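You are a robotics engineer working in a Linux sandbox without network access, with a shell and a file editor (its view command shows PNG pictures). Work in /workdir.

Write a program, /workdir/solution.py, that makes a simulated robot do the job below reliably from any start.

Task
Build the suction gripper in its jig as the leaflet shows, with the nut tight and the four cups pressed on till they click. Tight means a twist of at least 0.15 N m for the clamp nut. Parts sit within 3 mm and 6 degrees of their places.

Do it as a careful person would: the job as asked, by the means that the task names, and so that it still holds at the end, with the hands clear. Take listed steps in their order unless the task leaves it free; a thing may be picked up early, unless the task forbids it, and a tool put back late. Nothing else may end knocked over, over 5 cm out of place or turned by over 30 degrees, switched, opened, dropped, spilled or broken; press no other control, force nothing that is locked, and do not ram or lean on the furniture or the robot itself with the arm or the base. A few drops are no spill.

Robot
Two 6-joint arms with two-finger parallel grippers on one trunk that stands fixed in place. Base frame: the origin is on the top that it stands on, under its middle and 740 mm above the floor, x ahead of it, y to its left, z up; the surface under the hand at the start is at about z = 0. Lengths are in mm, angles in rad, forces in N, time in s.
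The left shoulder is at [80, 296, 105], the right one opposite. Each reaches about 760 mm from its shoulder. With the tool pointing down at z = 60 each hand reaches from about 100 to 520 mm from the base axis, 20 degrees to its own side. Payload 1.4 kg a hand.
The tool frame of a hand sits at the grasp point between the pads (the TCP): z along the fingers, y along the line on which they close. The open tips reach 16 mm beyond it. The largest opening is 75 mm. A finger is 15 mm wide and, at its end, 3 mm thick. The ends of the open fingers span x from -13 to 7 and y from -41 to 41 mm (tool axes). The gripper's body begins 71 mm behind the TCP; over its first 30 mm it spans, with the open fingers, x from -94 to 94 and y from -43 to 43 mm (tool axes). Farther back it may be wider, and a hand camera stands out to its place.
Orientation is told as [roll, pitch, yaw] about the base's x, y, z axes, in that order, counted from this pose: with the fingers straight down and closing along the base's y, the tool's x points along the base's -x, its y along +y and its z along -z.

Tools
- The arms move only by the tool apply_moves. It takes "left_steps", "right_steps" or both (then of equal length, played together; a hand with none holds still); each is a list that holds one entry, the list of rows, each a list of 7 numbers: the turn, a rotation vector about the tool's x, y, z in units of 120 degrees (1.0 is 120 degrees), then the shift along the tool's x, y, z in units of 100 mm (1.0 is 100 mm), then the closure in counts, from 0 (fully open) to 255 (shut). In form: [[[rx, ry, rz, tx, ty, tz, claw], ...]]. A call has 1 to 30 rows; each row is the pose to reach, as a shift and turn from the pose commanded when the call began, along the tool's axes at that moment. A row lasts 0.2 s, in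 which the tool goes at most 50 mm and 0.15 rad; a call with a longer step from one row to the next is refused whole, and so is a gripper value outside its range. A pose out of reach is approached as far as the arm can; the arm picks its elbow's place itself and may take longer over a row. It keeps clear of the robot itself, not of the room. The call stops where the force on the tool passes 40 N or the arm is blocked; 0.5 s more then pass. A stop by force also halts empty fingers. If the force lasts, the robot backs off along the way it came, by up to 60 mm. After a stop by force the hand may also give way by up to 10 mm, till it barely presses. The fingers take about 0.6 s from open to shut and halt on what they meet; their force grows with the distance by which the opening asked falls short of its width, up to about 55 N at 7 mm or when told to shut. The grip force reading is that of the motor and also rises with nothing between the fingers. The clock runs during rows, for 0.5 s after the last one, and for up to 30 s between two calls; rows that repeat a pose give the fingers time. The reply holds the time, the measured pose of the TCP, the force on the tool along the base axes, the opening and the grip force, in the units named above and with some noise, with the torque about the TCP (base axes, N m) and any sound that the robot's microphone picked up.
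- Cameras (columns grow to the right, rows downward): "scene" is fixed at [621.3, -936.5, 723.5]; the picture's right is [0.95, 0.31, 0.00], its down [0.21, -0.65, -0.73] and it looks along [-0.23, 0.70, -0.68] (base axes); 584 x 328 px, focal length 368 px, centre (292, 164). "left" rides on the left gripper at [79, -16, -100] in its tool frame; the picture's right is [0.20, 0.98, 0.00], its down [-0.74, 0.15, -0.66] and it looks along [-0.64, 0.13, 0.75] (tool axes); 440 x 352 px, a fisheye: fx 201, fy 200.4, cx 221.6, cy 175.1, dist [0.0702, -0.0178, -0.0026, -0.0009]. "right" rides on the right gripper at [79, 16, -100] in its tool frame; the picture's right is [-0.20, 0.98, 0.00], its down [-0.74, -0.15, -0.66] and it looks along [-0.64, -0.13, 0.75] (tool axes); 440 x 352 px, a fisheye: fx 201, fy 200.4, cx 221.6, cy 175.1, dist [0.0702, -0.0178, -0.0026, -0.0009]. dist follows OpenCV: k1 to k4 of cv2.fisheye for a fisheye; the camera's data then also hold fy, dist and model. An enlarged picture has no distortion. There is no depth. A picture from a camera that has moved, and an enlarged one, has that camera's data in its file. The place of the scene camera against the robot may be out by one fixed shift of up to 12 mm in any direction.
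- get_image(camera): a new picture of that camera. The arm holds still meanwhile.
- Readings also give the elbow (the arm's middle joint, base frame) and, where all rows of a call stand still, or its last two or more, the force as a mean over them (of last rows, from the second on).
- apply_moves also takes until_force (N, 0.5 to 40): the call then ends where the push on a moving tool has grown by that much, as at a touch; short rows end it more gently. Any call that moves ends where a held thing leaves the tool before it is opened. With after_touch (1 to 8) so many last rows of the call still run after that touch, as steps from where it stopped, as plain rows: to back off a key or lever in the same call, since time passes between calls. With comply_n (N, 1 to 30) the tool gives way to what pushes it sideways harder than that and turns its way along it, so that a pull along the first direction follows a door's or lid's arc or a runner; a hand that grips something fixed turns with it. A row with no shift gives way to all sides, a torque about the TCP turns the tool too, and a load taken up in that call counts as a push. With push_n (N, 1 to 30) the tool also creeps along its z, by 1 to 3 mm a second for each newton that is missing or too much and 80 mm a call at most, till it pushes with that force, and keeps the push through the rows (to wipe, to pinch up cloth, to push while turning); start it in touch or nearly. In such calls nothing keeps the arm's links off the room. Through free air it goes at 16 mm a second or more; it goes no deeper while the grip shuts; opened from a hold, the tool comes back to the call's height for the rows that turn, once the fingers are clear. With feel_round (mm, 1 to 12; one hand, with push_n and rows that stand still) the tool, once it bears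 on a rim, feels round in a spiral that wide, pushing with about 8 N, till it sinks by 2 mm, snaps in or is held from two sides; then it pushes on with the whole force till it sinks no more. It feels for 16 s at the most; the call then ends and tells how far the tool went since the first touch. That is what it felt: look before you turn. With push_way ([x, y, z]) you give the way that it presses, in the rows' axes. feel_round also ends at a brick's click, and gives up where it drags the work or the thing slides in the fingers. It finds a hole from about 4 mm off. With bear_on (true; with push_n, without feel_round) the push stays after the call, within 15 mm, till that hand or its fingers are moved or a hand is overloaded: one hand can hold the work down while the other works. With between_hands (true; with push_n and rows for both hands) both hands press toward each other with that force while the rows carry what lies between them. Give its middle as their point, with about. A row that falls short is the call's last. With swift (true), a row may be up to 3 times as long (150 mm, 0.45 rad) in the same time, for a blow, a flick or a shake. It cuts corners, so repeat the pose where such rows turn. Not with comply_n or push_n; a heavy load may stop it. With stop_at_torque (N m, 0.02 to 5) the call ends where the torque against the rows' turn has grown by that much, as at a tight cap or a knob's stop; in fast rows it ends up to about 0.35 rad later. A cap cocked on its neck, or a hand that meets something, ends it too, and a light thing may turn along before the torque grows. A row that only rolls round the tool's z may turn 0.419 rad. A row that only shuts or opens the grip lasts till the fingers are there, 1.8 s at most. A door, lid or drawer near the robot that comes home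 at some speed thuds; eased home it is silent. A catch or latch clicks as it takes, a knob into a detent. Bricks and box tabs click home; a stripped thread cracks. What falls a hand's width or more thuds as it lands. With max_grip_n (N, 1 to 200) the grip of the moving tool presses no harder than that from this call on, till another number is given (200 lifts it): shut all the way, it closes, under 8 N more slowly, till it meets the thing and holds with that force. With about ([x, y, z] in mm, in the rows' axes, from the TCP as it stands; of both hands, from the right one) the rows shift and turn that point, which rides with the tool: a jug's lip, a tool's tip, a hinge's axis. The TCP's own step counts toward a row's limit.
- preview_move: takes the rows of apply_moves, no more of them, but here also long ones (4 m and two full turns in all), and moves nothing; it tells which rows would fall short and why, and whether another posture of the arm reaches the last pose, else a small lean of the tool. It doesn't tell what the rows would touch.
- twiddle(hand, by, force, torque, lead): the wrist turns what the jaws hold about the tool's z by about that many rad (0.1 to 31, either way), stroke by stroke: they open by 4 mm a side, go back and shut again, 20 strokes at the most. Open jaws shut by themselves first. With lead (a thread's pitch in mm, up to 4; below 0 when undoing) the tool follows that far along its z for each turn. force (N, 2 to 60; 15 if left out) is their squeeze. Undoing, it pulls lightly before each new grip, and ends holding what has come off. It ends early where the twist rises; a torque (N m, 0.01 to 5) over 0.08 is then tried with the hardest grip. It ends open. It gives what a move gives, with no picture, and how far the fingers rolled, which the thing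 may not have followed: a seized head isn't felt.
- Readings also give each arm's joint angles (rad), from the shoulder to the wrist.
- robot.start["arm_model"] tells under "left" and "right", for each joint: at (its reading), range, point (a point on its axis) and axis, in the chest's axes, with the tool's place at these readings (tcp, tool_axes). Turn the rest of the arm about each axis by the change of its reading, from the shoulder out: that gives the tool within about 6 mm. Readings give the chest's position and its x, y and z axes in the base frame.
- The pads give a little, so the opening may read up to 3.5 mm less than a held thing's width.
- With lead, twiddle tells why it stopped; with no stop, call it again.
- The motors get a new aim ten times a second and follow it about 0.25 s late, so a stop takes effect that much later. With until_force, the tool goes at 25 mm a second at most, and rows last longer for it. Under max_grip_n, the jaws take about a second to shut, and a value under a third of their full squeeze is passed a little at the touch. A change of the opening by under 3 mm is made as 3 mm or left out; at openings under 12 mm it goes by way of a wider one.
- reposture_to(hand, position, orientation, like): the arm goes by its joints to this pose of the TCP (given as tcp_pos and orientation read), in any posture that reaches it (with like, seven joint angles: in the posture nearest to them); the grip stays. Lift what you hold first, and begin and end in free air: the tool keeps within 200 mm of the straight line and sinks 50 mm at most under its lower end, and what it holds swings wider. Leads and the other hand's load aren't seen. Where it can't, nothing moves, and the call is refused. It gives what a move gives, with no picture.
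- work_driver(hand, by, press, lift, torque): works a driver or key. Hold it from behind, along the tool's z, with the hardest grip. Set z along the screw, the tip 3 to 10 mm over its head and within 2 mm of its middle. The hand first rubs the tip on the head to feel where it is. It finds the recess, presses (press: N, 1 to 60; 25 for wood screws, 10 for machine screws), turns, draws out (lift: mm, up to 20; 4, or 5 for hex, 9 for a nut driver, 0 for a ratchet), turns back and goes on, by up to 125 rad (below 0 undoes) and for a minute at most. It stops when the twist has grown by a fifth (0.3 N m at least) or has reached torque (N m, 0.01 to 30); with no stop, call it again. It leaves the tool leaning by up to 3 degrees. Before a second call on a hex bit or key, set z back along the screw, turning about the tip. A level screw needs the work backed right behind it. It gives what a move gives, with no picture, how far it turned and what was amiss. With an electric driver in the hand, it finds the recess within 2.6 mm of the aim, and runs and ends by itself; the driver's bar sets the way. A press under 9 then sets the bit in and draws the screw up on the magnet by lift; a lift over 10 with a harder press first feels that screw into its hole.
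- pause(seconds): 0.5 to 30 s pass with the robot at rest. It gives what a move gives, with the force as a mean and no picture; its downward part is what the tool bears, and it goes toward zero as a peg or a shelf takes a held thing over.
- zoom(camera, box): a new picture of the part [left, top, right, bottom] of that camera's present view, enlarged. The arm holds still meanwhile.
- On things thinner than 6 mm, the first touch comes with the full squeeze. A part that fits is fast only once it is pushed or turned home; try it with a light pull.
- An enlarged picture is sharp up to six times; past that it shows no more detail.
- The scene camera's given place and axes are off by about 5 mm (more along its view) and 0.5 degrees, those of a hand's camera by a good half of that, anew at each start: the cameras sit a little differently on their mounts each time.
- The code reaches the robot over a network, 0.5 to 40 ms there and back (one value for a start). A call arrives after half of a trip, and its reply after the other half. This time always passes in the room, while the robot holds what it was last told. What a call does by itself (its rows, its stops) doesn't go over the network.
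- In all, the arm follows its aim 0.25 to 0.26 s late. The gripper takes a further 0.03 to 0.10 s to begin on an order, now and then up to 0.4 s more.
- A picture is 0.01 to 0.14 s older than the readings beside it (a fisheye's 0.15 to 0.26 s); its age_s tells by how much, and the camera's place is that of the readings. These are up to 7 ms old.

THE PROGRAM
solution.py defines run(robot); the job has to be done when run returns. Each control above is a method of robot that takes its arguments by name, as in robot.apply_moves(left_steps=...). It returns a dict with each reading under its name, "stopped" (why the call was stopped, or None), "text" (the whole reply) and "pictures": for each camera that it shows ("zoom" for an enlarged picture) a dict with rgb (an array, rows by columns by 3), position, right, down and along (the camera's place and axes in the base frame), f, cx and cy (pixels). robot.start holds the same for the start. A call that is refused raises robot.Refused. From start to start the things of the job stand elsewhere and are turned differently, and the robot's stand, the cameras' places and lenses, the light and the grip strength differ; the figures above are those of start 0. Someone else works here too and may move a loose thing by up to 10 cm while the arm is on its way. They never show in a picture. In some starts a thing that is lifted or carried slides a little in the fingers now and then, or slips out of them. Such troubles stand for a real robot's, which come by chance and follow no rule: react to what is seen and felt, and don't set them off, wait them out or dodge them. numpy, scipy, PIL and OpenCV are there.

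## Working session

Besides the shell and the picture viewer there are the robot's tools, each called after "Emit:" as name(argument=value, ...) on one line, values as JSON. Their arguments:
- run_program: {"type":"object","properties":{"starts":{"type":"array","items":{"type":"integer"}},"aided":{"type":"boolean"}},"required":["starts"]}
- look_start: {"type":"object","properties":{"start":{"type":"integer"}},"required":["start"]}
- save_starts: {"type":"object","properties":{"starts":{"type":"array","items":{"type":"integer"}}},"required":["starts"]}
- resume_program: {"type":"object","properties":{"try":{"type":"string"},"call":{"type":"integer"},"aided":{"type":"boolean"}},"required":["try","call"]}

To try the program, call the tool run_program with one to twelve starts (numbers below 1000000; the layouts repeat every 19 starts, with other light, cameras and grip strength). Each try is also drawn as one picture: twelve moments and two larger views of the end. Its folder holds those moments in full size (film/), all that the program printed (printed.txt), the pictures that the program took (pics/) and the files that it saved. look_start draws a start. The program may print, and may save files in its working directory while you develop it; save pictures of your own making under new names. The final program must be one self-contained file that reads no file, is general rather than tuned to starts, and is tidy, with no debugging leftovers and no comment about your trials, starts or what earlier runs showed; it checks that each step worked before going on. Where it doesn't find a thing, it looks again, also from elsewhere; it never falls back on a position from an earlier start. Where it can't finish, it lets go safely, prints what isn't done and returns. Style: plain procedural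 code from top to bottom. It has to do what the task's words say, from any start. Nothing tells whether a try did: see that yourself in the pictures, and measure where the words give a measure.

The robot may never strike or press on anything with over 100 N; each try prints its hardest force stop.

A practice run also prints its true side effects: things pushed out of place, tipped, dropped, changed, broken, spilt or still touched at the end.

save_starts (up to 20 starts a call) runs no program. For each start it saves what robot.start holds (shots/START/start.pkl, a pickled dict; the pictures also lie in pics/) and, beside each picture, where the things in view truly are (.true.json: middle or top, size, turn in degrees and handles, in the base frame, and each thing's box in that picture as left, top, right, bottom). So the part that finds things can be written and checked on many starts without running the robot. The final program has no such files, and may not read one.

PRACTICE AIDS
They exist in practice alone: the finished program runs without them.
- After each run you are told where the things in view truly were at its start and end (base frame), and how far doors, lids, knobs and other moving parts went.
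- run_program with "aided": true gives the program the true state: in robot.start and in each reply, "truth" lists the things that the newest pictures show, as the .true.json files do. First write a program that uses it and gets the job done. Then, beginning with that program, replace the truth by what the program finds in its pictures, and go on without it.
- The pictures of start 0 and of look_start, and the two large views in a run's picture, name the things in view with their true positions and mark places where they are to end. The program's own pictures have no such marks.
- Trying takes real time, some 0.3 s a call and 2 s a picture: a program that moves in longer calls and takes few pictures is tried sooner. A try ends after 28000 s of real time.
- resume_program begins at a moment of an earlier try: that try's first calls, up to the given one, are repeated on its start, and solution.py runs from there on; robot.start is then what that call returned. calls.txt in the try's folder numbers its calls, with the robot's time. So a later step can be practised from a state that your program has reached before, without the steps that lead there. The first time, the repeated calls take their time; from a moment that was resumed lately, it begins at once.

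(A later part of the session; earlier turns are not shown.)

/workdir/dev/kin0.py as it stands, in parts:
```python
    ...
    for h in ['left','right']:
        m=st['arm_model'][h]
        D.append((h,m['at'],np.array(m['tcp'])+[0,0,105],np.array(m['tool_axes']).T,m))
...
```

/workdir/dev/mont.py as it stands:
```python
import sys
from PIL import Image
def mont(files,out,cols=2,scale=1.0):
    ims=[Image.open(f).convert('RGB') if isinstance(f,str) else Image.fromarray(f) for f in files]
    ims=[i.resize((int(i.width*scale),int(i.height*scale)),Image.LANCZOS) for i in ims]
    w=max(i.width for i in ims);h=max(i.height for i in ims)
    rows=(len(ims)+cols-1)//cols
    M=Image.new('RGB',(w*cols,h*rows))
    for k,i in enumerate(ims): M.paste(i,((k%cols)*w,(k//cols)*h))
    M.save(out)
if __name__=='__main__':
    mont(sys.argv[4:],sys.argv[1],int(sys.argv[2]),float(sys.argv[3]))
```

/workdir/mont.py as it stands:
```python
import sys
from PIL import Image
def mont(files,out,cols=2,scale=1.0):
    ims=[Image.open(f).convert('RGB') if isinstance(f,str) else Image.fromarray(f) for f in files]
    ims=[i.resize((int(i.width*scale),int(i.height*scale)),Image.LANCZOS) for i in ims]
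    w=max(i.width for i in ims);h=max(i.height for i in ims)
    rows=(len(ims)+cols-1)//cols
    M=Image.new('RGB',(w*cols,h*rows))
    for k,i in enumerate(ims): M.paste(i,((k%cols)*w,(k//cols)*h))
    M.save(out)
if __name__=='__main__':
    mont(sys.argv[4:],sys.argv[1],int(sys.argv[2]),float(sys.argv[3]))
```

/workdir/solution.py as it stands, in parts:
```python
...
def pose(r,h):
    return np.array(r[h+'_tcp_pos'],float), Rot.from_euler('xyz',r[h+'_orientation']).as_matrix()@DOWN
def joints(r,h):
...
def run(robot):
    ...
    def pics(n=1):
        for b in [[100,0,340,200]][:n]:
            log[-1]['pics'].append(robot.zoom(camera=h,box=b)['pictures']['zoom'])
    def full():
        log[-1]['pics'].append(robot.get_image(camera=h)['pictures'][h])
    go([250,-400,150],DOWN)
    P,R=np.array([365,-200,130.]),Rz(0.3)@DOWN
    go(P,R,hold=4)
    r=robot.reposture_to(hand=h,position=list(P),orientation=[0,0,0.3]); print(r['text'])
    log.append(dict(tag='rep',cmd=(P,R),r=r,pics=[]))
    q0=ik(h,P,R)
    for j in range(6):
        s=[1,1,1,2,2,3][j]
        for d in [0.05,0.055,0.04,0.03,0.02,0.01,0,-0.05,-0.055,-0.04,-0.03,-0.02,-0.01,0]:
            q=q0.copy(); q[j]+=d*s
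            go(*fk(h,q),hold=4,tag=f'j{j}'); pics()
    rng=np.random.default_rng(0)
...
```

View /tmp/b.png

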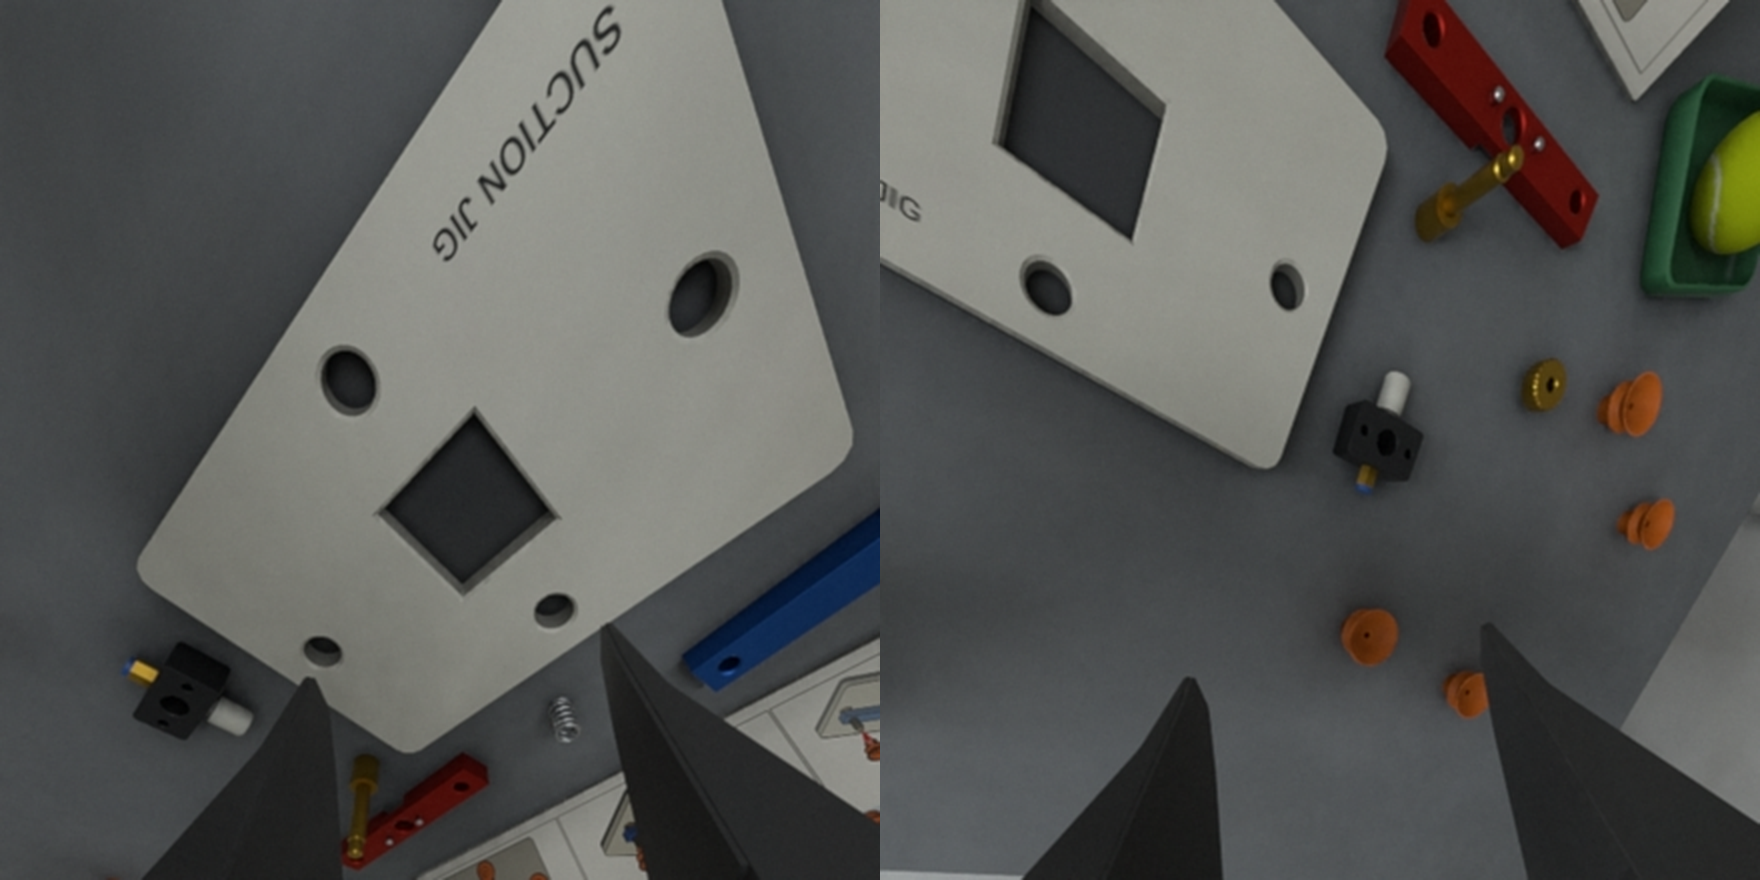

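```bash
cd /workdir; cat > src/10_base.py <<'E'
import cv2
import numpy as np
from scipy import ndimage
from scipy.spatial.transform import Rotation

HANDS = ("left", "right")
S = {}  # everything that the program has learnt about the robot and the table


# ---------------------------------------------------------------- geometry

def shift(x, y=0.0, z=0.0):
    T = np.eye(4)
    T[:3, 3] = x if np.ndim(x) else (x, y, z)
    return T


def turn(axis, angle):
    """Rotation about axis 0, 1 or 2; angle may be an array."""
    angle = np.asarray(angle, float)
    T = np.zeros(angle.shape + (4, 4))
    i, j = (axis + 1) % 3, (axis + 2) % 3
    T[..., axis, axis] = T[..., 3, 3] = 1
    T[..., i, i] = T[..., j, j] = np.cos(angle)
    T[..., j, i] = np.sin(angle)
    T[..., i, j] = -np.sin(angle)
    return T


def motion(v):
    """Pose from a shift (mm) and a rotation vector (rad)."""
    T = shift(v[:3])
    T[:3, :3] = cv2.Rodrigues(np.array(v[3:], float))[0]
    return T


def vector(T):
    return np.r_[T[:3, 3], Rotation.from_matrix(T[:3, :3]).as_rotvec()]


def inv(T):
    return np.linalg.inv(T)


def moved(T, points):
    return np.asarray(points, float) @ T[:3, :3].T + T[:3, 3]


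def upright(x, y, yaw=0.0, z=0.0):
    return shift(x, y, z) @ turn(2, yaw)


def yaw_of(T):
    return np.arctan2(T[1, 0], T[0, 0])


def lean_of(T):
    return np.arccos(np.clip(T[2, 2], -1, 1))


def wrap(angle, period=2 * np.pi):
    return (angle + period / 2) % period - period / 2


def norm(v):
    return np.linalg.norm(v, axis=-1)


def unit(v):
    return v / (norm(v)[..., None] + 1e-12)


def between(A, B, part):
    """The pose that lies this part of the straight way from A to B."""
    return A @ motion(part * vector(inv(A) @ B))


# -------------------------------------------------------------- kinematics

DOWN = np.diag([-1.0, 1.0, -1.0, 1.0])
AXES = (2, 1, 1, 1, 0, 2)
LINKS = ((20, 0, 0), (0, 0, 264), (-60, 0, 245), (0, 0, 74), (0, 0, 0), (44, 0, 166.2))
Q_LOW = np.array([-2.5, -1.5, 0.45, -1.50, -1.45, -1.99])
Q_HIGH = np.array([2.5, 2.0, 2.95, 1.50, 1.45, 1.99])


def link_frames(hand, q):
    """The frame at the far end of each link; the last one is the tool's."""
    q = np.asarray(q, float)
    T, frames = shift(S[hand]["base"]), []
    for j in range(6):
        T = T @ turn(AXES[j], q[..., j]) @ shift(*LINKS[j])
        frames.append(T)
    return frames


def forward(hand, q):
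    return link_frames(hand, q)[-1]


def inverse(hand, T):
    """Joint angles for a tool pose, or for many; NaN where it is too far."""
    R = T[..., :3, :3]
    wrist = T[..., :3, 3] - R @ np.array(LINKS[5]) - S[hand]["base"]
    swing = np.arctan2(wrist[..., 1], wrist[..., 0])
    M = turn(2, -swing)[..., :3, :3] @ R
    pitch = np.arctan2(M[..., 0, 2], M[..., 2, 2]) % (2 * np.pi)
    r = np.hypot(wrist[..., 0], wrist[..., 1]) - LINKS[0][0] - LINKS[3][2] * np.sin(pitch)
    z = wrist[..., 2] - LINKS[3][2] * np.cos(pitch)
    upper, fore = LINKS[1][2], np.hypot(LINKS[2][0], LINKS[2][2])
    with np.errstate(invalid="ignore"):
        bend = np.arccos((r * r + z * z - upper ** 2 - fore ** 2) / (2 * upper * fore))
    shoulder = np.arctan2(r, z) - np.arctan2(fore * np.sin(bend), upper + fore * np.cos(bend))
    elbow = bend + np.arctan2(-LINKS[2][0], LINKS[2][2])
    return np.stack([swing, shoulder, elbow, pitch - shoulder - elbow,
                     -np.arcsin(np.clip(M[..., 1, 2], -1, 1)),
                     np.arctan2(M[..., 1, 0], M[..., 1, 1])], -1)


def in_range(q, margin=0.0):
    return np.all((q >= Q_LOW + margin) & (q <= Q_HIGH - margin), axis=-1)


def jacobian(hand, q):
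    """Shift (mm) and turn (rad) of the TCP in base axes for each rad of a joint."""
    frames = [shift(S[hand]["base"])] + link_frames(hand, q)
    axes = np.array([frames[j + 1][:3, AXES[j]] for j in range(6)])
    levers = np.array([frames[6][:3, 3] - frames[j][:3, 3] for j in range(6)])
    return np.vstack([np.cross(axes, levers).T, axes.T])
E
cat > dev/m0.py <<'E'

# ---- provisional motion and camera
def note(reply):
    for hand in HANDS:
        T = np.eye(4)
        T[:3, :3] = Rotation.from_euler("xyz", reply[hand + "_orientation"]).as_matrix()
        T = shift(reply[hand + "_tcp_pos"]) @ T @ DOWN
        S[hand].update(read=T, q=inverse(hand, T), gap=reply[hand + "_finger_gap"])
    S['reply']=reply
    return reply
def begin(robot):
    S['robot']=robot
    for h in HANDS:
        m=robot.start['arm_model'][h]
        S[h]=dict(base=np.array([m['point'][0][0],m['point'][0][1],105.]),claw=0)
    note(robot.start)
    for h in HANDS: sync(h)
def sync(h):
    T=S[h]['read']
    note(S['robot'].reposture_to(hand=h,position=T[:3,3].tolist(),orientation=Rotation.from_matrix((T@DOWN)[:3,:3]).as_euler('xyz').tolist()))
    S[h]['aim']=T
def send(h,poses,claw=None,**k):
    if claw is not None: S[h]['claw']=claw
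    for i in range(0,len(poses),30):
        A=inv(S[h]['aim']); rows=[]
        for T in poses[i:i+30]:
            v=vector(A@T); rows.append([*(v[3:]/np.radians(120)),*(v[:3]/100),S[h]['claw']])
        r=note(S['robot'].apply_moves(**{h+'_steps':[rows]},**k))
        S[h]['aim']=T
        ex=[l for l in r['text'].split('\n') if not l.startswith(('left_','right_','chest','t:')) and 'allow a turn' not in l]
        if ex: print(ex)
    return r
def goq(h,q,hold=2,claw=None):
    q0=inverse(h,S[h]['aim']); n=1
    while True:
        P=forward(h,np.linspace(q0,q,n+1))
        v=np.array([vector(inv(P[i])@P[i+1]) for i in range(n)])
        if norm(v[:,:3]).max()<40 and norm(v[:,3:]).max()<0.13: break
        n+=1
    return send(h,list(P[1:])+[P[-1]]*hold,claw)
def go(h,T,**k):
    q=inverse(h,T); assert in_range(q),q
    return goq(h,q,**k)
def tool(p,yaw=0,tilt=0): return upright(p[0],p[1],yaw,p[2])@turn(1,-tilt)@DOWN
def cam_pose(p):
    T=shift(p['position']); T[:3,:3]=np.c_[p['right'],p['down'],p['along']]; return T
def project(p,X):
    X=np.asarray(X,float)
    if p.get('model')=='fisheye':
        r=np.hypot(X[...,0],X[...,1])+1e-9; t=np.arctan2(r,X[...,2]); k=p['dist']
        s=t*(1+t**2*(k[0]+t**2*(k[1]+t**2*(k[2]+t**2*k[3]))))/r
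        return np.stack([p['f']*s*X[...,0]+p['cx'],p['fy']*s*X[...,1]+p['cy']],-1)
    return np.stack([p['f']*X[...,0]/X[...,2]+p['cx'],p['f']*X[...,1]/X[...,2]+p['cy']],-1)
def zoom_at(cam,full,X,rad):
    c=moved(inv(cam_pose(full)),X); u=project(full,c); r=rad*full['f']/norm(c)
    H,W=full['rgb'].shape[:2]
    box=[max(0,u[0]-r),max(0,u[1]-r),min(W,u[0]+r),min(H,u[1]+r)]
    return S['robot'].zoom(camera=cam,box=[int(round(b)) for b in box])['pictures']['zoom']
import pickle
E
cat src/10_base.py dev/m0.py > solution.py; cat >> solution.py <<'E'
def run(robot):
    begin(robot); h='right'; log=[]
    go(h,tool([250,-400,180]))
    T={'hub':(162,-117,30,45),'spring':(167,-193,12,22),'stem':(537,-258,36,42),'short':(590,-234,11,60),'ejector':(471,-349,11,40),'nut':(606,-361,9,25),'cup':(419,-462,16,30),'long':(363,-3,8,70),'jig':(364,-202,20,90)}
    for name,(x,y,z,rad) in T.items():
        az=np.arctan2(y+300,x-60); d=np.hypot(y+300,x-60)
        for dy,tilt,back,hz in [(0,0,20,105),(0.0,0.45,90,105),(0.9,0.3,60,110),(-0.9,0.3,60,110)]:
            for extra in [0,30,60,90,None]:
                if extra is None: break
                yaw=az+dy
                p=np.array([x-np.cos(yaw)*back-extra*np.cos(az),y-np.sin(yaw)*back-extra*np.sin(az),hz]); P=tool(p,yaw,tilt)
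                if in_range(inverse(h,P),0.03) and in_range(inverse(h,shift(0,0,30)@P),0.) and np.hypot(p[0]-60,p[1]+300)>190: break
            if extra is None: print('skip',name,dy,tilt); continue
            if name=='long' and dy<0: continue
            go(h,shift(0,0,30)@P,hold=0); go(h,P,hold=3)
            full=robot.get_image(camera=h)['pictures'][h]
            try: z1=zoom_at(h,full,[x,y,z],rad+12)
            except Exception as e: print(e); continue
            log.append(dict(name=name,pos=(x,y),full=full,z=z1,read=S[h]['read']))
            go(h,shift(0,0,30)@P,hold=0)
    sc=robot.start['pictures']['scene']
    v=np.arctan2(sc['along'][1],sc['along'][0])
    for claw in [0,255]:
      for yaw in [v-np.pi/2,v-np.pi]:
        go(h,tool([420,-520,140],yaw),claw=claw,hold=5)
        log.append(dict(name='grip',read=S[h]['read'],z=zoom_at('scene',sc,moved(S[h]['read'],[-10,0,-70]),120),full=robot.get_image(camera=h)['pictures'][h]))
    pickle.dump(log,open('log.pkl','wb'))
E
```

```text
(no output)
```

Emit:
run_program(starts=[0], aided=true)

```text
start 0: the program crashed; ended at 1 s after 2 calls; force stops 0; side effects: none; picture: runs/006_start0/film.png
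truly, at the start (base frame, mm): square hub middle [162.0, -117.0, 35.0], turned -34.0 degrees; long arm middle [363.0, -3.0, 8.0], turned -36.0 degrees; short arm middle [590.0, -234.0, 11.0], turned 49.0 degrees; vacuum ejector middle [471.0, -349.0, 11.0], turned 50.0 degrees; cup stem middle [56.0, 81.0, 36.0], turned -105.0 degrees; coil spring middle [485.0, -137.0, 12.0], turned 60.0 degrees; cup stem middle [537.0, -258.0, 36.0], turned 105.0 degrees; coil spring middle [167.0, -193.0, 12.0], turned -180.0 degrees; cup stem middle [377.0, 142.0, 36.0], turned -15.0 degrees; coil spring middle [94.0, -60.0, 12.0], turned -48.0 degrees; cup stem middle [166.0, 111.0, 36.0], turned -2.0 degrees; coil spring middle [224.0, 133.0, 12.0], turned 84.0 degrees; clamp nut middle [606.0, -361.0, 9.0], turned 109.0 degrees; suction cup middle [680.0, -397.0, 16.0], turned -111.0 degrees; suction cup middle [493.0, -555.0, 16.0], turned 179.0 degrees; suction cup middle [705.0, -495.0, 16.0], turned -164.0 degrees
truly, at the end (base frame, mm): square hub middle [162.0, -117.0, 35.0], turned -34.0 degrees; long arm middle [363.0, -3.0, 8.0], turned -36.0 degrees; short arm middle [590.0, -234.0, 11.0], turned 49.0 degrees; vacuum ejector middle [471.0, -349.0, 11.0], turned 50.0 degrees; cup stem middle [56.0, 81.0, 36.0], turned -105.0 degrees; coil spring middle [485.0, -137.0, 12.0], turned 60.0 degrees; cup stem middle [537.0, -258.0, 36.0], turned 105.0 degrees; coil spring middle [167.0, -193.0, 12.0], turned -180.0 degrees; cup stem middle [377.0, 142.0, 36.0], turned -15.0 degrees; coil spring middle [94.0, -60.0, 12.0], turned -48.0 degrees; cup stem middle [166.0, 111.0, 36.0], turned -2.0 degrees; coil spring middle [224.0, 133.0, 12.0], turned 84.0 degrees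; clamp nut middle [606.0, -361.0, 9.0], turned 109.0 degrees; suction cup middle [680.0, -397.0, 16.0], turned -111.0 degrees; suction cup middle [493.0, -555.0, 16.0], turned 179.0 degrees; suction cup middle [705.0, -495.0, 16.0], turned -164.0 degrees
Traceback (most recent call last):
  File "solution.py", line 191, in run
    go(h,tool([250,-400,180]))
    ~~^^^^^^^^^^^^^^^^^^^^^^^^
  File "solution.py", line 171, in go
    q=inverse(h,T); assert in_range(q),q
                           ~~~~~~~~^^^
AssertionError: [-0.40385979 -0.0471988   1.65257396  1.53621749 -0.         -0.40385979]
```

```bash
cd /workdir; python3 - <<'E'
import pickle,glob,sys
sys.path.insert(0,'dev')
from mont import mont
f=sorted(glob.glob('runs/*/log.pkl'))[-1]; print(f)
log=pickle.load(open(f,'rb'))
print([(i,e['name']) for i,e in enumerate(log)])
import numpy as np
g=lambda im:(255*(im/255.)**0.65).astype(np.uint8)
mont([g(e['z']['rgb']) for e in log if e['name'] in('hub','spring','stem','nut','cup')],'/tmp/a.png',5,0.7)
mont([g(e['z']['rgb']) for e in log if e['name'] in('short','ejector','long','jig')],'/tmp/b.png',5,0.7)
E
```

```text
runs/005_start0/log.pklTraceback (most recent call last):
  File "<stdin>", line 6, in <module>
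KeyError: 'name'
```

```bash
cd /workdir; sed -i 's/go(h,tool(\[250,-400,180\]))/go(h,tool([280,-400,150]))/; s/tool(\[420,-520,140\],yaw)/tool([400,-500,130],yaw-(0.4 if yaw>0 else 0)*0)/' solution.py; cat > /tmp/v.py <<'E'
import pickle,glob,sys
sys.path.insert(0,'dev')
from mont import mont
f=sorted(glob.glob('runs/*/log.pkl'))[-1]; print(f)
log=pickle.load(open(f,'rb'))
print([(i,e['name']) for i,e in enumerate(log)])
import numpy as np
g=lambda im:(255*(im/255.)**0.65).astype(np.uint8)
mont([g(e['z']['rgb']) for e in log if e['name'] in('hub','spring','stem','nut','cup')],'/tmp/a.png',5,0.7)
mont([g(e['z']['rgb']) for e in log if e['name'] in('short','ejector','long','jig')],'/tmp/b.png',5,0.7)
E
```

```text
(no output)
```

Emit:
run_program(starts=[0], aided=true)

```text
start 0: the program crashed; ended at 111 s after 123 calls; force stops 0; side effects: none; picture: runs/007_start0/film.png
truly, at the start (base frame, mm): square hub middle [162.0, -117.0, 35.0], turned -34.0 degrees; long arm middle [363.0, -3.0, 8.0], turned -36.0 degrees; short arm middle [590.0, -234.0, 11.0], turned 49.0 degrees; vacuum ejector middle [471.0, -349.0, 11.0], turned 50.0 degrees; cup stem middle [56.0, 81.0, 36.0], turned -105.0 degrees; coil spring middle [485.0, -137.0, 12.0], turned 60.0 degrees; cup stem middle [537.0, -258.0, 36.0], turned 105.0 degrees; coil spring middle [167.0, -193.0, 12.0], turned -180.0 degrees; cup stem middle [377.0, 142.0, 36.0], turned -15.0 degrees; coil spring middle [94.0, -60.0, 12.0], turned -48.0 degrees; cup stem middle [166.0, 111.0, 36.0], turned -2.0 degrees; coil spring middle [224.0, 133.0, 12.0], turned 84.0 degrees; clamp nut middle [606.0, -361.0, 9.0], turned 109.0 degrees; suction cup middle [680.0, -397.0, 16.0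], turned -111.0 degrees; suction cup middle [493.0, -555.0, 16.0], turned 179.0 degrees; suction cup middle [705.0, -495.0, 16.0], turned -164.0 degrees
truly, at the end (base frame, mm): square hub middle [162.0, -117.0, 35.0], turned -34.0 degrees; long arm middle [363.0, -3.0, 8.0], turned -36.0 degrees; short arm middle [590.0, -234.0, 11.0], turned 49.0 degrees; vacuum ejector middle [471.0, -349.0, 11.0], turned 50.0 degrees; cup stem middle [56.0, 81.0, 36.0], turned -105.0 degrees; coil spring middle [485.0, -137.0, 12.0], turned 60.0 degrees; cup stem middle [537.0, -258.0, 36.0], turned 105.0 degrees; coil spring middle [167.0, -193.0, 12.0], turned -180.0 degrees; cup stem middle [377.0, 142.0, 36.0], turned -15.0 degrees; coil spring middle [94.0, -60.0, 12.0], turned -48.0 degrees; coil spring middle [224.0, 133.0, 12.0], turned 84.0 degrees; clamp nut middle [606.0, -361.0, 9.0], turned 109.0 degrees; suction cup middle [680.0, -397.0, 16.0], turned -111.0 degrees; suction cup middle [493.0, -555.0, 16.0], turned 179.0 degrees; suction cup middle [705.0, -495.0, 16.0], turned -164.0 degrees; suction cup middle [419.0, -462.0, 16.0], turned -23.0 degrees
skip hub 0 0
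skip hub 0.0 0.45
skip hub 0.9 0.3
skip hub -0.9 0.3
skip spring 0 0
skip spring 0.0 0.45
skip spring 0.9 0.3
skip spring -0.9 0.3
skip stem 0 0
skip short 0 0
skip nut 0 0
Traceback (most recent call last):
  File "solution.py", line 213, in run
    go(h,tool([400,-500,130],yaw-(0.4 if yaw>0 else 0)*0),claw=claw,hold=5)
    ~~^^^^^^^^^^^^^^^^^^^^^^^^^^^^^^^^^^^^^^^^^^^^^^^^^^^^^^^^^^^^^^^^^^^^^
  File "solution.py", line 171, in go
    q=inverse(h,T); assert in_range(q),q
                           ~~~~~~~~^^^
AssertionError: [-0.45379025  0.64339834  0.95188325  1.54631106 -0.         -0.77256244]
```

```bash
cd /workdir; python3 /tmp/v.py
```

```text
runs/005_start0/log.pklTraceback (most recent call last):
  File "/tmp/v.py", line 6, in <module>
    print([(i,e['name']) for i,e in enumerate(log)])
              ~^^^^^^^^
KeyError: 'name'
```

```bash
cd /workdir; python3 - <<'E'
import glob,sys
sys.path.insert(0,'dev')
from mont import mont
import numpy as np
from PIL import Image
g=lambda f:(255*(np.array(Image.open(f).convert('RGB'))/255.)**0.65).astype(np.uint8)
fs=sorted(glob.glob('runs/007*/pics/*zoom.png')); print([f[-12:-9] for f in fs])
mont([g(f) for f in fs],'/tmp/a.png',6,0.6)
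E
```

```text
['008', '014', '020', '025', '031', '037', '043', '048', '054', '060', '066', '071', '077', '083', '088', '094', '100', '106', '111', '117', '123', '128', '134', '140']
```

View /tmp/a.png

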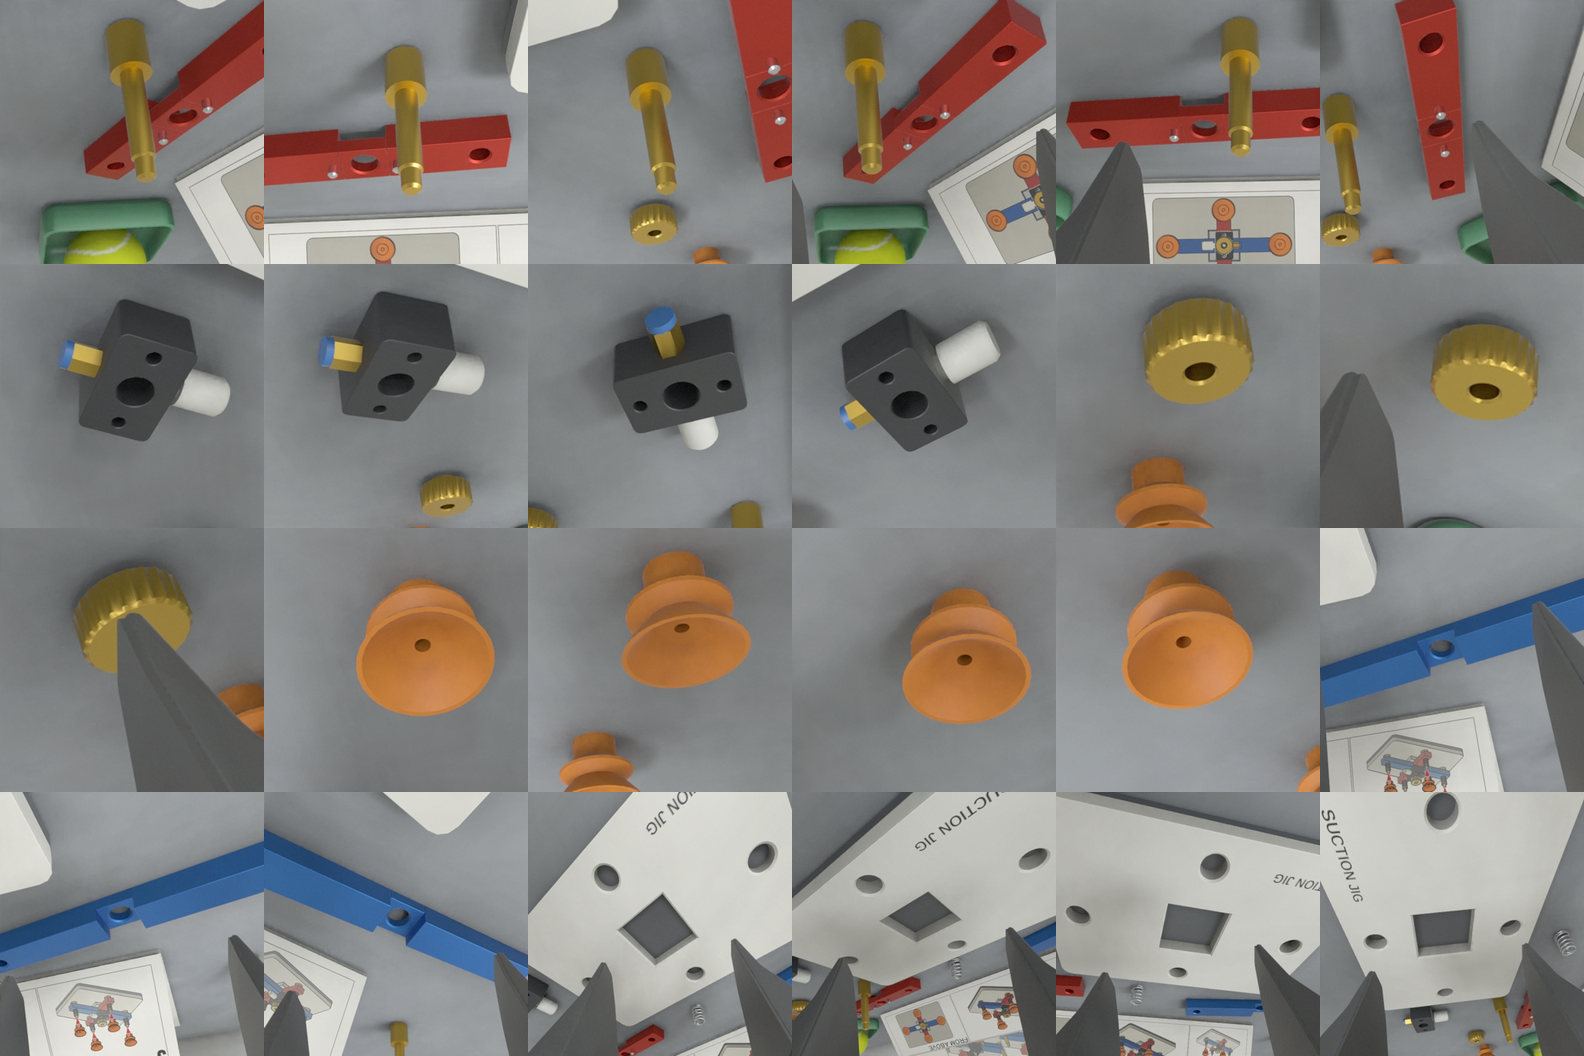

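```bash
cd /workdir; cat > src/20_shapes.py <<'E'


# ------------------------------------------------------------------ shapes
# A shape is a list of convex solids, each with the colour it has in soft light.

WHITE, TABLE, BLACK, STEEL = (165, 165, 158), (78, 80, 82), (30, 30, 31), (135, 136, 137)
BRASS, ORANGE, BLUE, RED = (115, 85, 20), (150, 72, 22), (15, 55, 115), (112, 16, 12)
FINGER = (45, 45, 45)


def solid(low, high, colour, frame=np.eye(4), step=2.5, marks=True):
    """The solid between two anticlockwise rings of corners, with points along its edges."""
    low, high = moved(frame, low), moved(frame, high)
    n = len(low)
    nxt = np.roll(np.arange(n), -1)
    sides = unit(np.cross(high[nxt] - low, high - low[nxt]))
    caps = [unit(np.cross(ring - ring.mean(0), ring[nxt] - ring.mean(0)).sum(0)) for ring in (low, high)]
    normals = np.vstack([sides, -caps[0], caps[1]])
    corners = np.vstack([low, high])
    edges = []
    for i in range(n if marks else 0):
        for a, b, face in ((low[i], low[nxt[i]], n), (high[i], high[nxt[i]], n + 1), (low[i], high[i], (i - 1) % n)):
            count = max(1, round(norm(b - a) / step))
            edges += [np.r_[a + (b - a) * (k + 0.5) / count, unit(b - a), normals[i], normals[face]]
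                      for k in range(count)]
    middle = (corners.min(0) + corners.max(0)) / 2
    return dict(normals=normals, offsets=(corners @ normals.T).max(0), corners=corners, middle=middle,
                radius=norm(corners - middle).max(), colour=np.array(colour, float),
                edges=np.array(edges).reshape(-1, 12))


def ring(radius, z, x=0.0, y=0.0, n=28):
    a = (np.arange(n) + 0.5) * 2 * np.pi / n
    return np.c_[x + radius * np.cos(a), y + radius * np.sin(a), np.full(n, float(z))]


def oblong(x0, x1, y0, y1, z, rounding=0.0):
    points = []
    for k, (x, y) in enumerate(((x1, y1), (x0, y1), (x0, y0), (x1, y0))):
        centre = np.array([x, y]) - rounding * np.sign([x - (x0 + x1) / 2, y - (y0 + y1) / 2])
        for a in (k + np.linspace(0, 1, 4 if rounding else 1)) * np.pi / 2:
            points.append([*(centre + rounding * np.array([np.cos(a), np.sin(a)])), z])
    return np.array(points)


def block(x0, x1, y0, y1, z0, z1, colour, rounding=0.0, **more):
    return [solid(oblong(x0, x1, y0, y1, z0, rounding), oblong(x0, x1, y0, y1, z1, rounding), colour, **more)]


def turned(profile, colour, x=0.0, y=0.0, n=28, **more):
    """A round body from its (radius, height) profile."""
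    return [solid(ring(r0, z0, x, y, n), ring(r1, z1, x, y, n), colour, **more)
            for (r0, z0), (r1, z1) in zip(profile, profile[1:]) if z1 > z0]


def bore(radius, z, colour, x=0.0, y=0.0, shade=0.4):
    """The mouth of a hole, as a dark disc."""
    return turned([(radius, z), (radius, z + 0.02)], shade * np.array(colour), x, y, n=20)
E
cat > src/30_vision.py <<'E'


# ------------------------------------------------------------------ vision

def prepared(picture, pose=None):
    """Adds the camera's pose and the picture as lightness and two white-balanced colour planes."""
    told = shift(picture["position"])
    told[:3, :3] = Rotation.from_matrix(np.c_[picture["right"], picture["down"], picture["along"]]).as_matrix()
    rgb = picture["rgb"].astype(np.float32)
    sample = rgb[::4, ::4].reshape(-1, 3)
    sample = sample[(np.ptp(sample, axis=1) < 0.3 * sample.max(1)) & (sample.min(1) > 25) & (sample.max(1) < 250)]
    if len(sample) > 200:
        rgb /= np.median(sample / sample.mean(1, keepdims=True), axis=0).astype(np.float32)
    return dict(picture, told=told, pose=told if pose is None else pose, planes=planes_of(rgb), size=rgb.shape[1::-1])


def planes_of(rgb):
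    return rgb @ np.array([[0.3, 1, 0.5], [0.55, -1, 0.5], [0.15, 0, -1]], np.float32)


def project(picture, points):
    """Pixels of points given in the camera's own axes."""
    x, y, z = np.moveaxis(np.asarray(points, float), -1, 0)
    if picture.get("model") == "fisheye":
        r = np.hypot(x, y) + 1e-9
        t = np.minimum(np.arctan2(r, z), 1.4)
        scale = t * np.polyval([*picture["dist"][::-1], 1], t * t) / r
    else:
        scale = 1 / np.maximum(z, 1e-3)
    return np.stack([picture["f"] * scale * x + picture["cx"] - 0.5,
                     picture.get("fy", picture["f"]) * scale * y + picture["cy"] - 0.5], -1)


def pixels(picture, points):
    return project(picture, moved(inv(picture["pose"]), points))


def inside(picture, uv, border=2.0):
    within = np.all((uv >= border) & (uv <= np.array(picture["size"]) - 1 - border), axis=-1)
    if picture.get("model") == "fisheye":
        within &= norm(uv - [picture["cx"], picture["cy"]]) < 1.08 * picture["f"] - border
    return within


def sampled(image, uv):
    flat = np.ascontiguousarray(uv, np.float32).reshape(-1, uv.shape[-2], 2)
    values = cv2.remap(image, flat, None, cv2.INTER_LINEAR, borderMode=cv2.BORDER_REPLICATE)
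    return values.reshape(uv.shape[:-1] + image.shape[2:])


def cast(eye, rays, bodies):
    """Distance to, and shaded colour of, what each ray meets among (shape, pose) bodies."""
    depth, colour = np.full(len(rays), 1e9), np.tile(np.array(TABLE, float), (len(rays), 1))
    for shape, T in bodies:
        origin, local = moved(inv(T), eye), rays @ T[:3, :3]
        for part in shape:
            towards = part["middle"] - origin
            near = np.flatnonzero((local @ towards) ** 2 > towards @ towards - part["radius"] ** 2)
            if not len(near):
                continue
            slope = local[near] @ part["normals"].T
            t = (part["offsets"] - part["normals"] @ origin) / np.where(np.abs(slope) < 1e-9, 1e-9, slope)
            entries = np.where(slope < -1e-9, t, -1e9)
            enter, leave = entries.max(1), np.where(slope >= -1e-9, t, 1e9).min(1)
            hit = (enter < leave) & (enter > 0) & (enter < depth[near])
            up = part["normals"][entries.argmax(1)[hit]] @ T[2, :3]
            depth[near[hit]] = enter[hit]
            colour[near[hit]] = part["colour"] * (0.62 + 0.38 * np.maximum(up, -0.5))[:, None]
    return depth, colour


def outline(picture, shape, T, others, most=500):
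    """Visible edge points of a shape: own coordinates, normals in the picture, and the change of colour across."""
    eye = picture["pose"][:3, 3]
    edges = np.vstack([part["edges"] for part in shape])
    sight = moved(inv(T), eye) - edges[:, :3]
    front = np.c_[np.sum(sight * edges[:, 6:9], 1), np.sum(sight * edges[:, 9:], 1)] > 0
    crease = front.all(1) & (np.sum(edges[:, 6:9] * edges[:, 9:], 1) < 0.6)
    edges = edges[(front[:, 0] != front[:, 1]) | crease]
    edges = edges[inside(picture, pixels(picture, moved(T, edges[:, :3])), 4)]
    edges = edges[np.linspace(0, len(edges) - 1, min(len(edges), 2 * most)).astype(int)]
    points, along = moved(T, edges[:, :3]), edges[:, 3:6] @ T[:3, :3].T
    reach = norm(points - eye)
    across = unit(np.cross(along, points - eye))
    uv = pixels(picture, points)
    tangent = unit(pixels(picture, points + 0.1 * along) - uv)
    normal = np.c_[-tangent[:, 1], tangent[:, 0]]
    px_per_mm = np.sum((pixels(picture, points + 0.1 * across) - uv) * normal, 1) / 0.1
    aside = across / np.where(np.abs(px_per_mm) < 1e-3, 1e-3, px_per_mm)[:, None]
    rays = unit(points - eye + np.array([-2.5, -0.3, 0.3, 2.5])[:, None, None] * aside)
    depth, colour = cast(eye, rays.reshape(-1, 3), [(shape, T), *others])
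    depth, colour = depth.reshape(4, -1), planes_of(colour.reshape(4, -1, 3))
    change = colour[2] - colour[1]
    clean = np.maximum(norm(colour[0] - colour[1]), norm(colour[3] - colour[2])) < 0.45 * norm(change)
    keep = clean & (norm(change) > 12) & (depth[1:3].min(0) > reach - 0.6 - 3 * norm(aside))
    return edges[keep, :3], normal[keep], change[keep]


def responses(picture, uv, normal, change, reach):
    """How strongly the picture shows the expected change at each half pixel along the normals."""
    steps = np.arange(-reach - 2, reach + 2.1, 0.5)
    line = uv[:, None] + steps[:, None] * normal[:, None]
    tangent = np.c_[-normal[:, 1], normal[:, 0]][:, None]
    profile = sum(sampled(picture["planes"], line + k * tangent) for k in (-1.2, 0, 1.2)) / 3
    slope = ndimage.gaussian_filter1d(profile, 1.8, axis=1, order=1) * 2
    coloured = norm(change[:, 1:]) > 25
    wanted = unit(change * np.where(coloured[:, None], [0.05, 1, 1], [1, 0, 0]))
    response = np.einsum("nsc,nc->ns", slope, wanted)
    response[~coloured] -= 0.5 * norm(slope[~coloured][..., 1:])
    response[~inside(picture, line, 1)] = 0
    return steps[4:-4], response[:, 4:-4]


def matches(picture, uv, normal, change, reach):
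    """Offset along each normal to the likeliest edge, and its strength."""
    steps, response = responses(picture, uv, normal, change, reach)
    peak = (response[:, 1:-1] > response[:, :-2]) & (response[:, 1:-1] >= response[:, 2:])
    merit = np.where(peak, np.minimum(response[:, 1:-1], 25) * np.exp(-(steps[1:-1] / reach) ** 2), 0)
    best, rows = merit.argmax(1) + 1, np.arange(len(uv))
    a, b, c = response[rows, best - 1], response[rows, best], response[rows, best + 1]
    return steps[best] + 0.25 * np.clip((a - c) / np.minimum(a - 2 * b + c, -1e-6), -1, 1), np.where(merit.max(1) > 0, b, 0)


def fit_pose(pictures, shape, T0, spread, others=(), reaches=(8, 4, 2.5), start=None, most=500):
    """Moves a shape until its edges lie on those in the pictures.

    spread says how far it may be from T0, in mm and rad along its own axes.
    Returns the pose, the share of its edges that were found, and their number.
    """
    x = np.zeros(6) if start is None else vector(inv(T0) @ start)
    prior, nudges = np.diag(1 / np.square(spread)), np.diag([0.01] * 3 + [1e-4] * 3)
    share = count = 0
    for reach in reaches:
        T, found = T0 @ motion(x), []
        for picture in pictures:
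            points, normal, change = outline(picture, shape, T, others, most)
            if len(points):
                uv = pixels(picture, moved(T, points))
                offset, strength = matches(picture, uv, normal, change, reach)
                found.append((picture, points, normal, np.sum(uv * normal, 1) + offset, strength))
        if not found:
            return T, 0.0, 0
        strength = np.concatenate([f[4] for f in found])
        trust = np.clip((strength - 1) / 3, 0, 1)

        def misses(v):
            P = T0 @ motion(v)
            return np.concatenate([np.sum(pixels(f[0], moved(P, f[1])) * f[2], 1) - f[3] for f in found])

        for scale in np.geomspace(0.6 * reach, max(0.15 * reach, 0.5), 4):
            miss = misses(x)
            J = np.array([(misses(x + nudge) - miss) / nudge.sum() for nudge in nudges])
            weight = trust / (1 + (miss / scale) ** 2) ** 2 / (2 * scale) ** 2
            x = x - np.linalg.solve((J * weight) @ J.T + prior, (J * weight) @ miss + prior @ x)
        good = (np.abs(misses(x)) < 1.2) & (strength > 1.8)
        share, count = good.mean(), int(good.sum())
    return T0 @ motion(x), share, count
E
cat > dev/lib.py <<'E'
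import glob,pickle,json,sys,os,time
for _f in sorted(glob.glob('/workdir/src/*.py')): exec(compile(open(_f).read(),_f,'exec'))
from PIL import Image
sys.path.insert(0,'/workdir/dev')
from mont import mont
np.set_printoptions(precision=2,suppress=True,linewidth=200)
for _h,_y in (('left',300),('right',-300)): S.setdefault(_h,{})['base']=np.array([60,_y,105.])
def loadpic(f):
    p=json.load(open(f[:-4]+'.json')); p['rgb']=np.array(Image.open(f).convert('RGB')); return prepared(p)
def gam(im): return (255*(im/255.)**0.65).astype(np.uint8)
def overlay(p,bodies,others=(),k=2):
    im=cv2.resize(gam(p['rgb']),None,fx=k,fy=k,interpolation=cv2.INTER_CUBIC)
    for i,(sh,T) in enumerate(bodies):
        pts,n,ch=outline(p,sh,T,list(others)+[b for j,b in enumerate(bodies) if j!=i],2000)
        if not len(pts): continue
        uv=pixels(p,moved(T,pts)); off,st=matches(p,uv,n,ch,2.5)
        for u,o,s in zip(uv,off,st):
            cv2.circle(im,tuple((((u+.5)*k-.5)*16).round().astype(int)),20,(0,255,0) if abs(o)<1.2 and s>1.8 else (255,0,255),-1,cv2.LINE_AA,4)
    return im
def readT(r,h):
    T=np.eye(4); T[:3,:3]=Rotation.from_euler('xyz',r[h+'_orientation']).as_matrix()
    return shift(r[h+'_tcp_pos'])@T@DOWN
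E
cat > /tmp/a.py <<'E'
exec(open('dev/lib.py').read())
log=pickle.load(open('runs/005_start0/log.pkl','rb'))
p=prepared(log[10]['pics'][0])
JT=upright(364,-202,np.radians(-45))
jig=block(-120,120,-82,82,11,23,WHITE,10)+block(-120,120,-82,82,0,11,BLACK,10)+block(-26,26,-26,26,23,23.02,np.array(WHITE)*.5)
for x,y in [(90,0),(-90,0),(0,60),(0,-60)]: jig+=bore(10.5,23,WHITE,x,y)
t=time.time()
T,s,c=fit_pose([p],jig[:2],JT,[10,10,10,.1,.1,.1],reaches=(30,15,8,4,2.5)); print(vector(inv(JT)@T),s,c,time.time()-t)
g=np.stack(np.meshgrid(np.arange(-130,130,.3),np.arange(90,-90,-.3)),-1); g=np.concatenate([g,np.full(g.shape[:2]+(1,),23.)],-1)
im=sampled(gam(p['rgb']),pixels(p,moved(T,g)))
for v in range(-120,121,10):
    cv2.line(im,(int((v+130)/.3),295),(int((v+130)/.3),305),(255,0,0)); cv2.line(im,(428,int((90-v)/.3)),(438,int((90-v)/.3)),(255,0,0))
mont([overlay(p,[(jig,T)],k=1.5),im],'/tmp/a.png',2,.9)
E
python3 /tmp/a.py
```

```text
[ -7.19 -12.01   7.19  -0.05   0.04   0.02] 0.9792387543252595 283 0.07355213165283203
```

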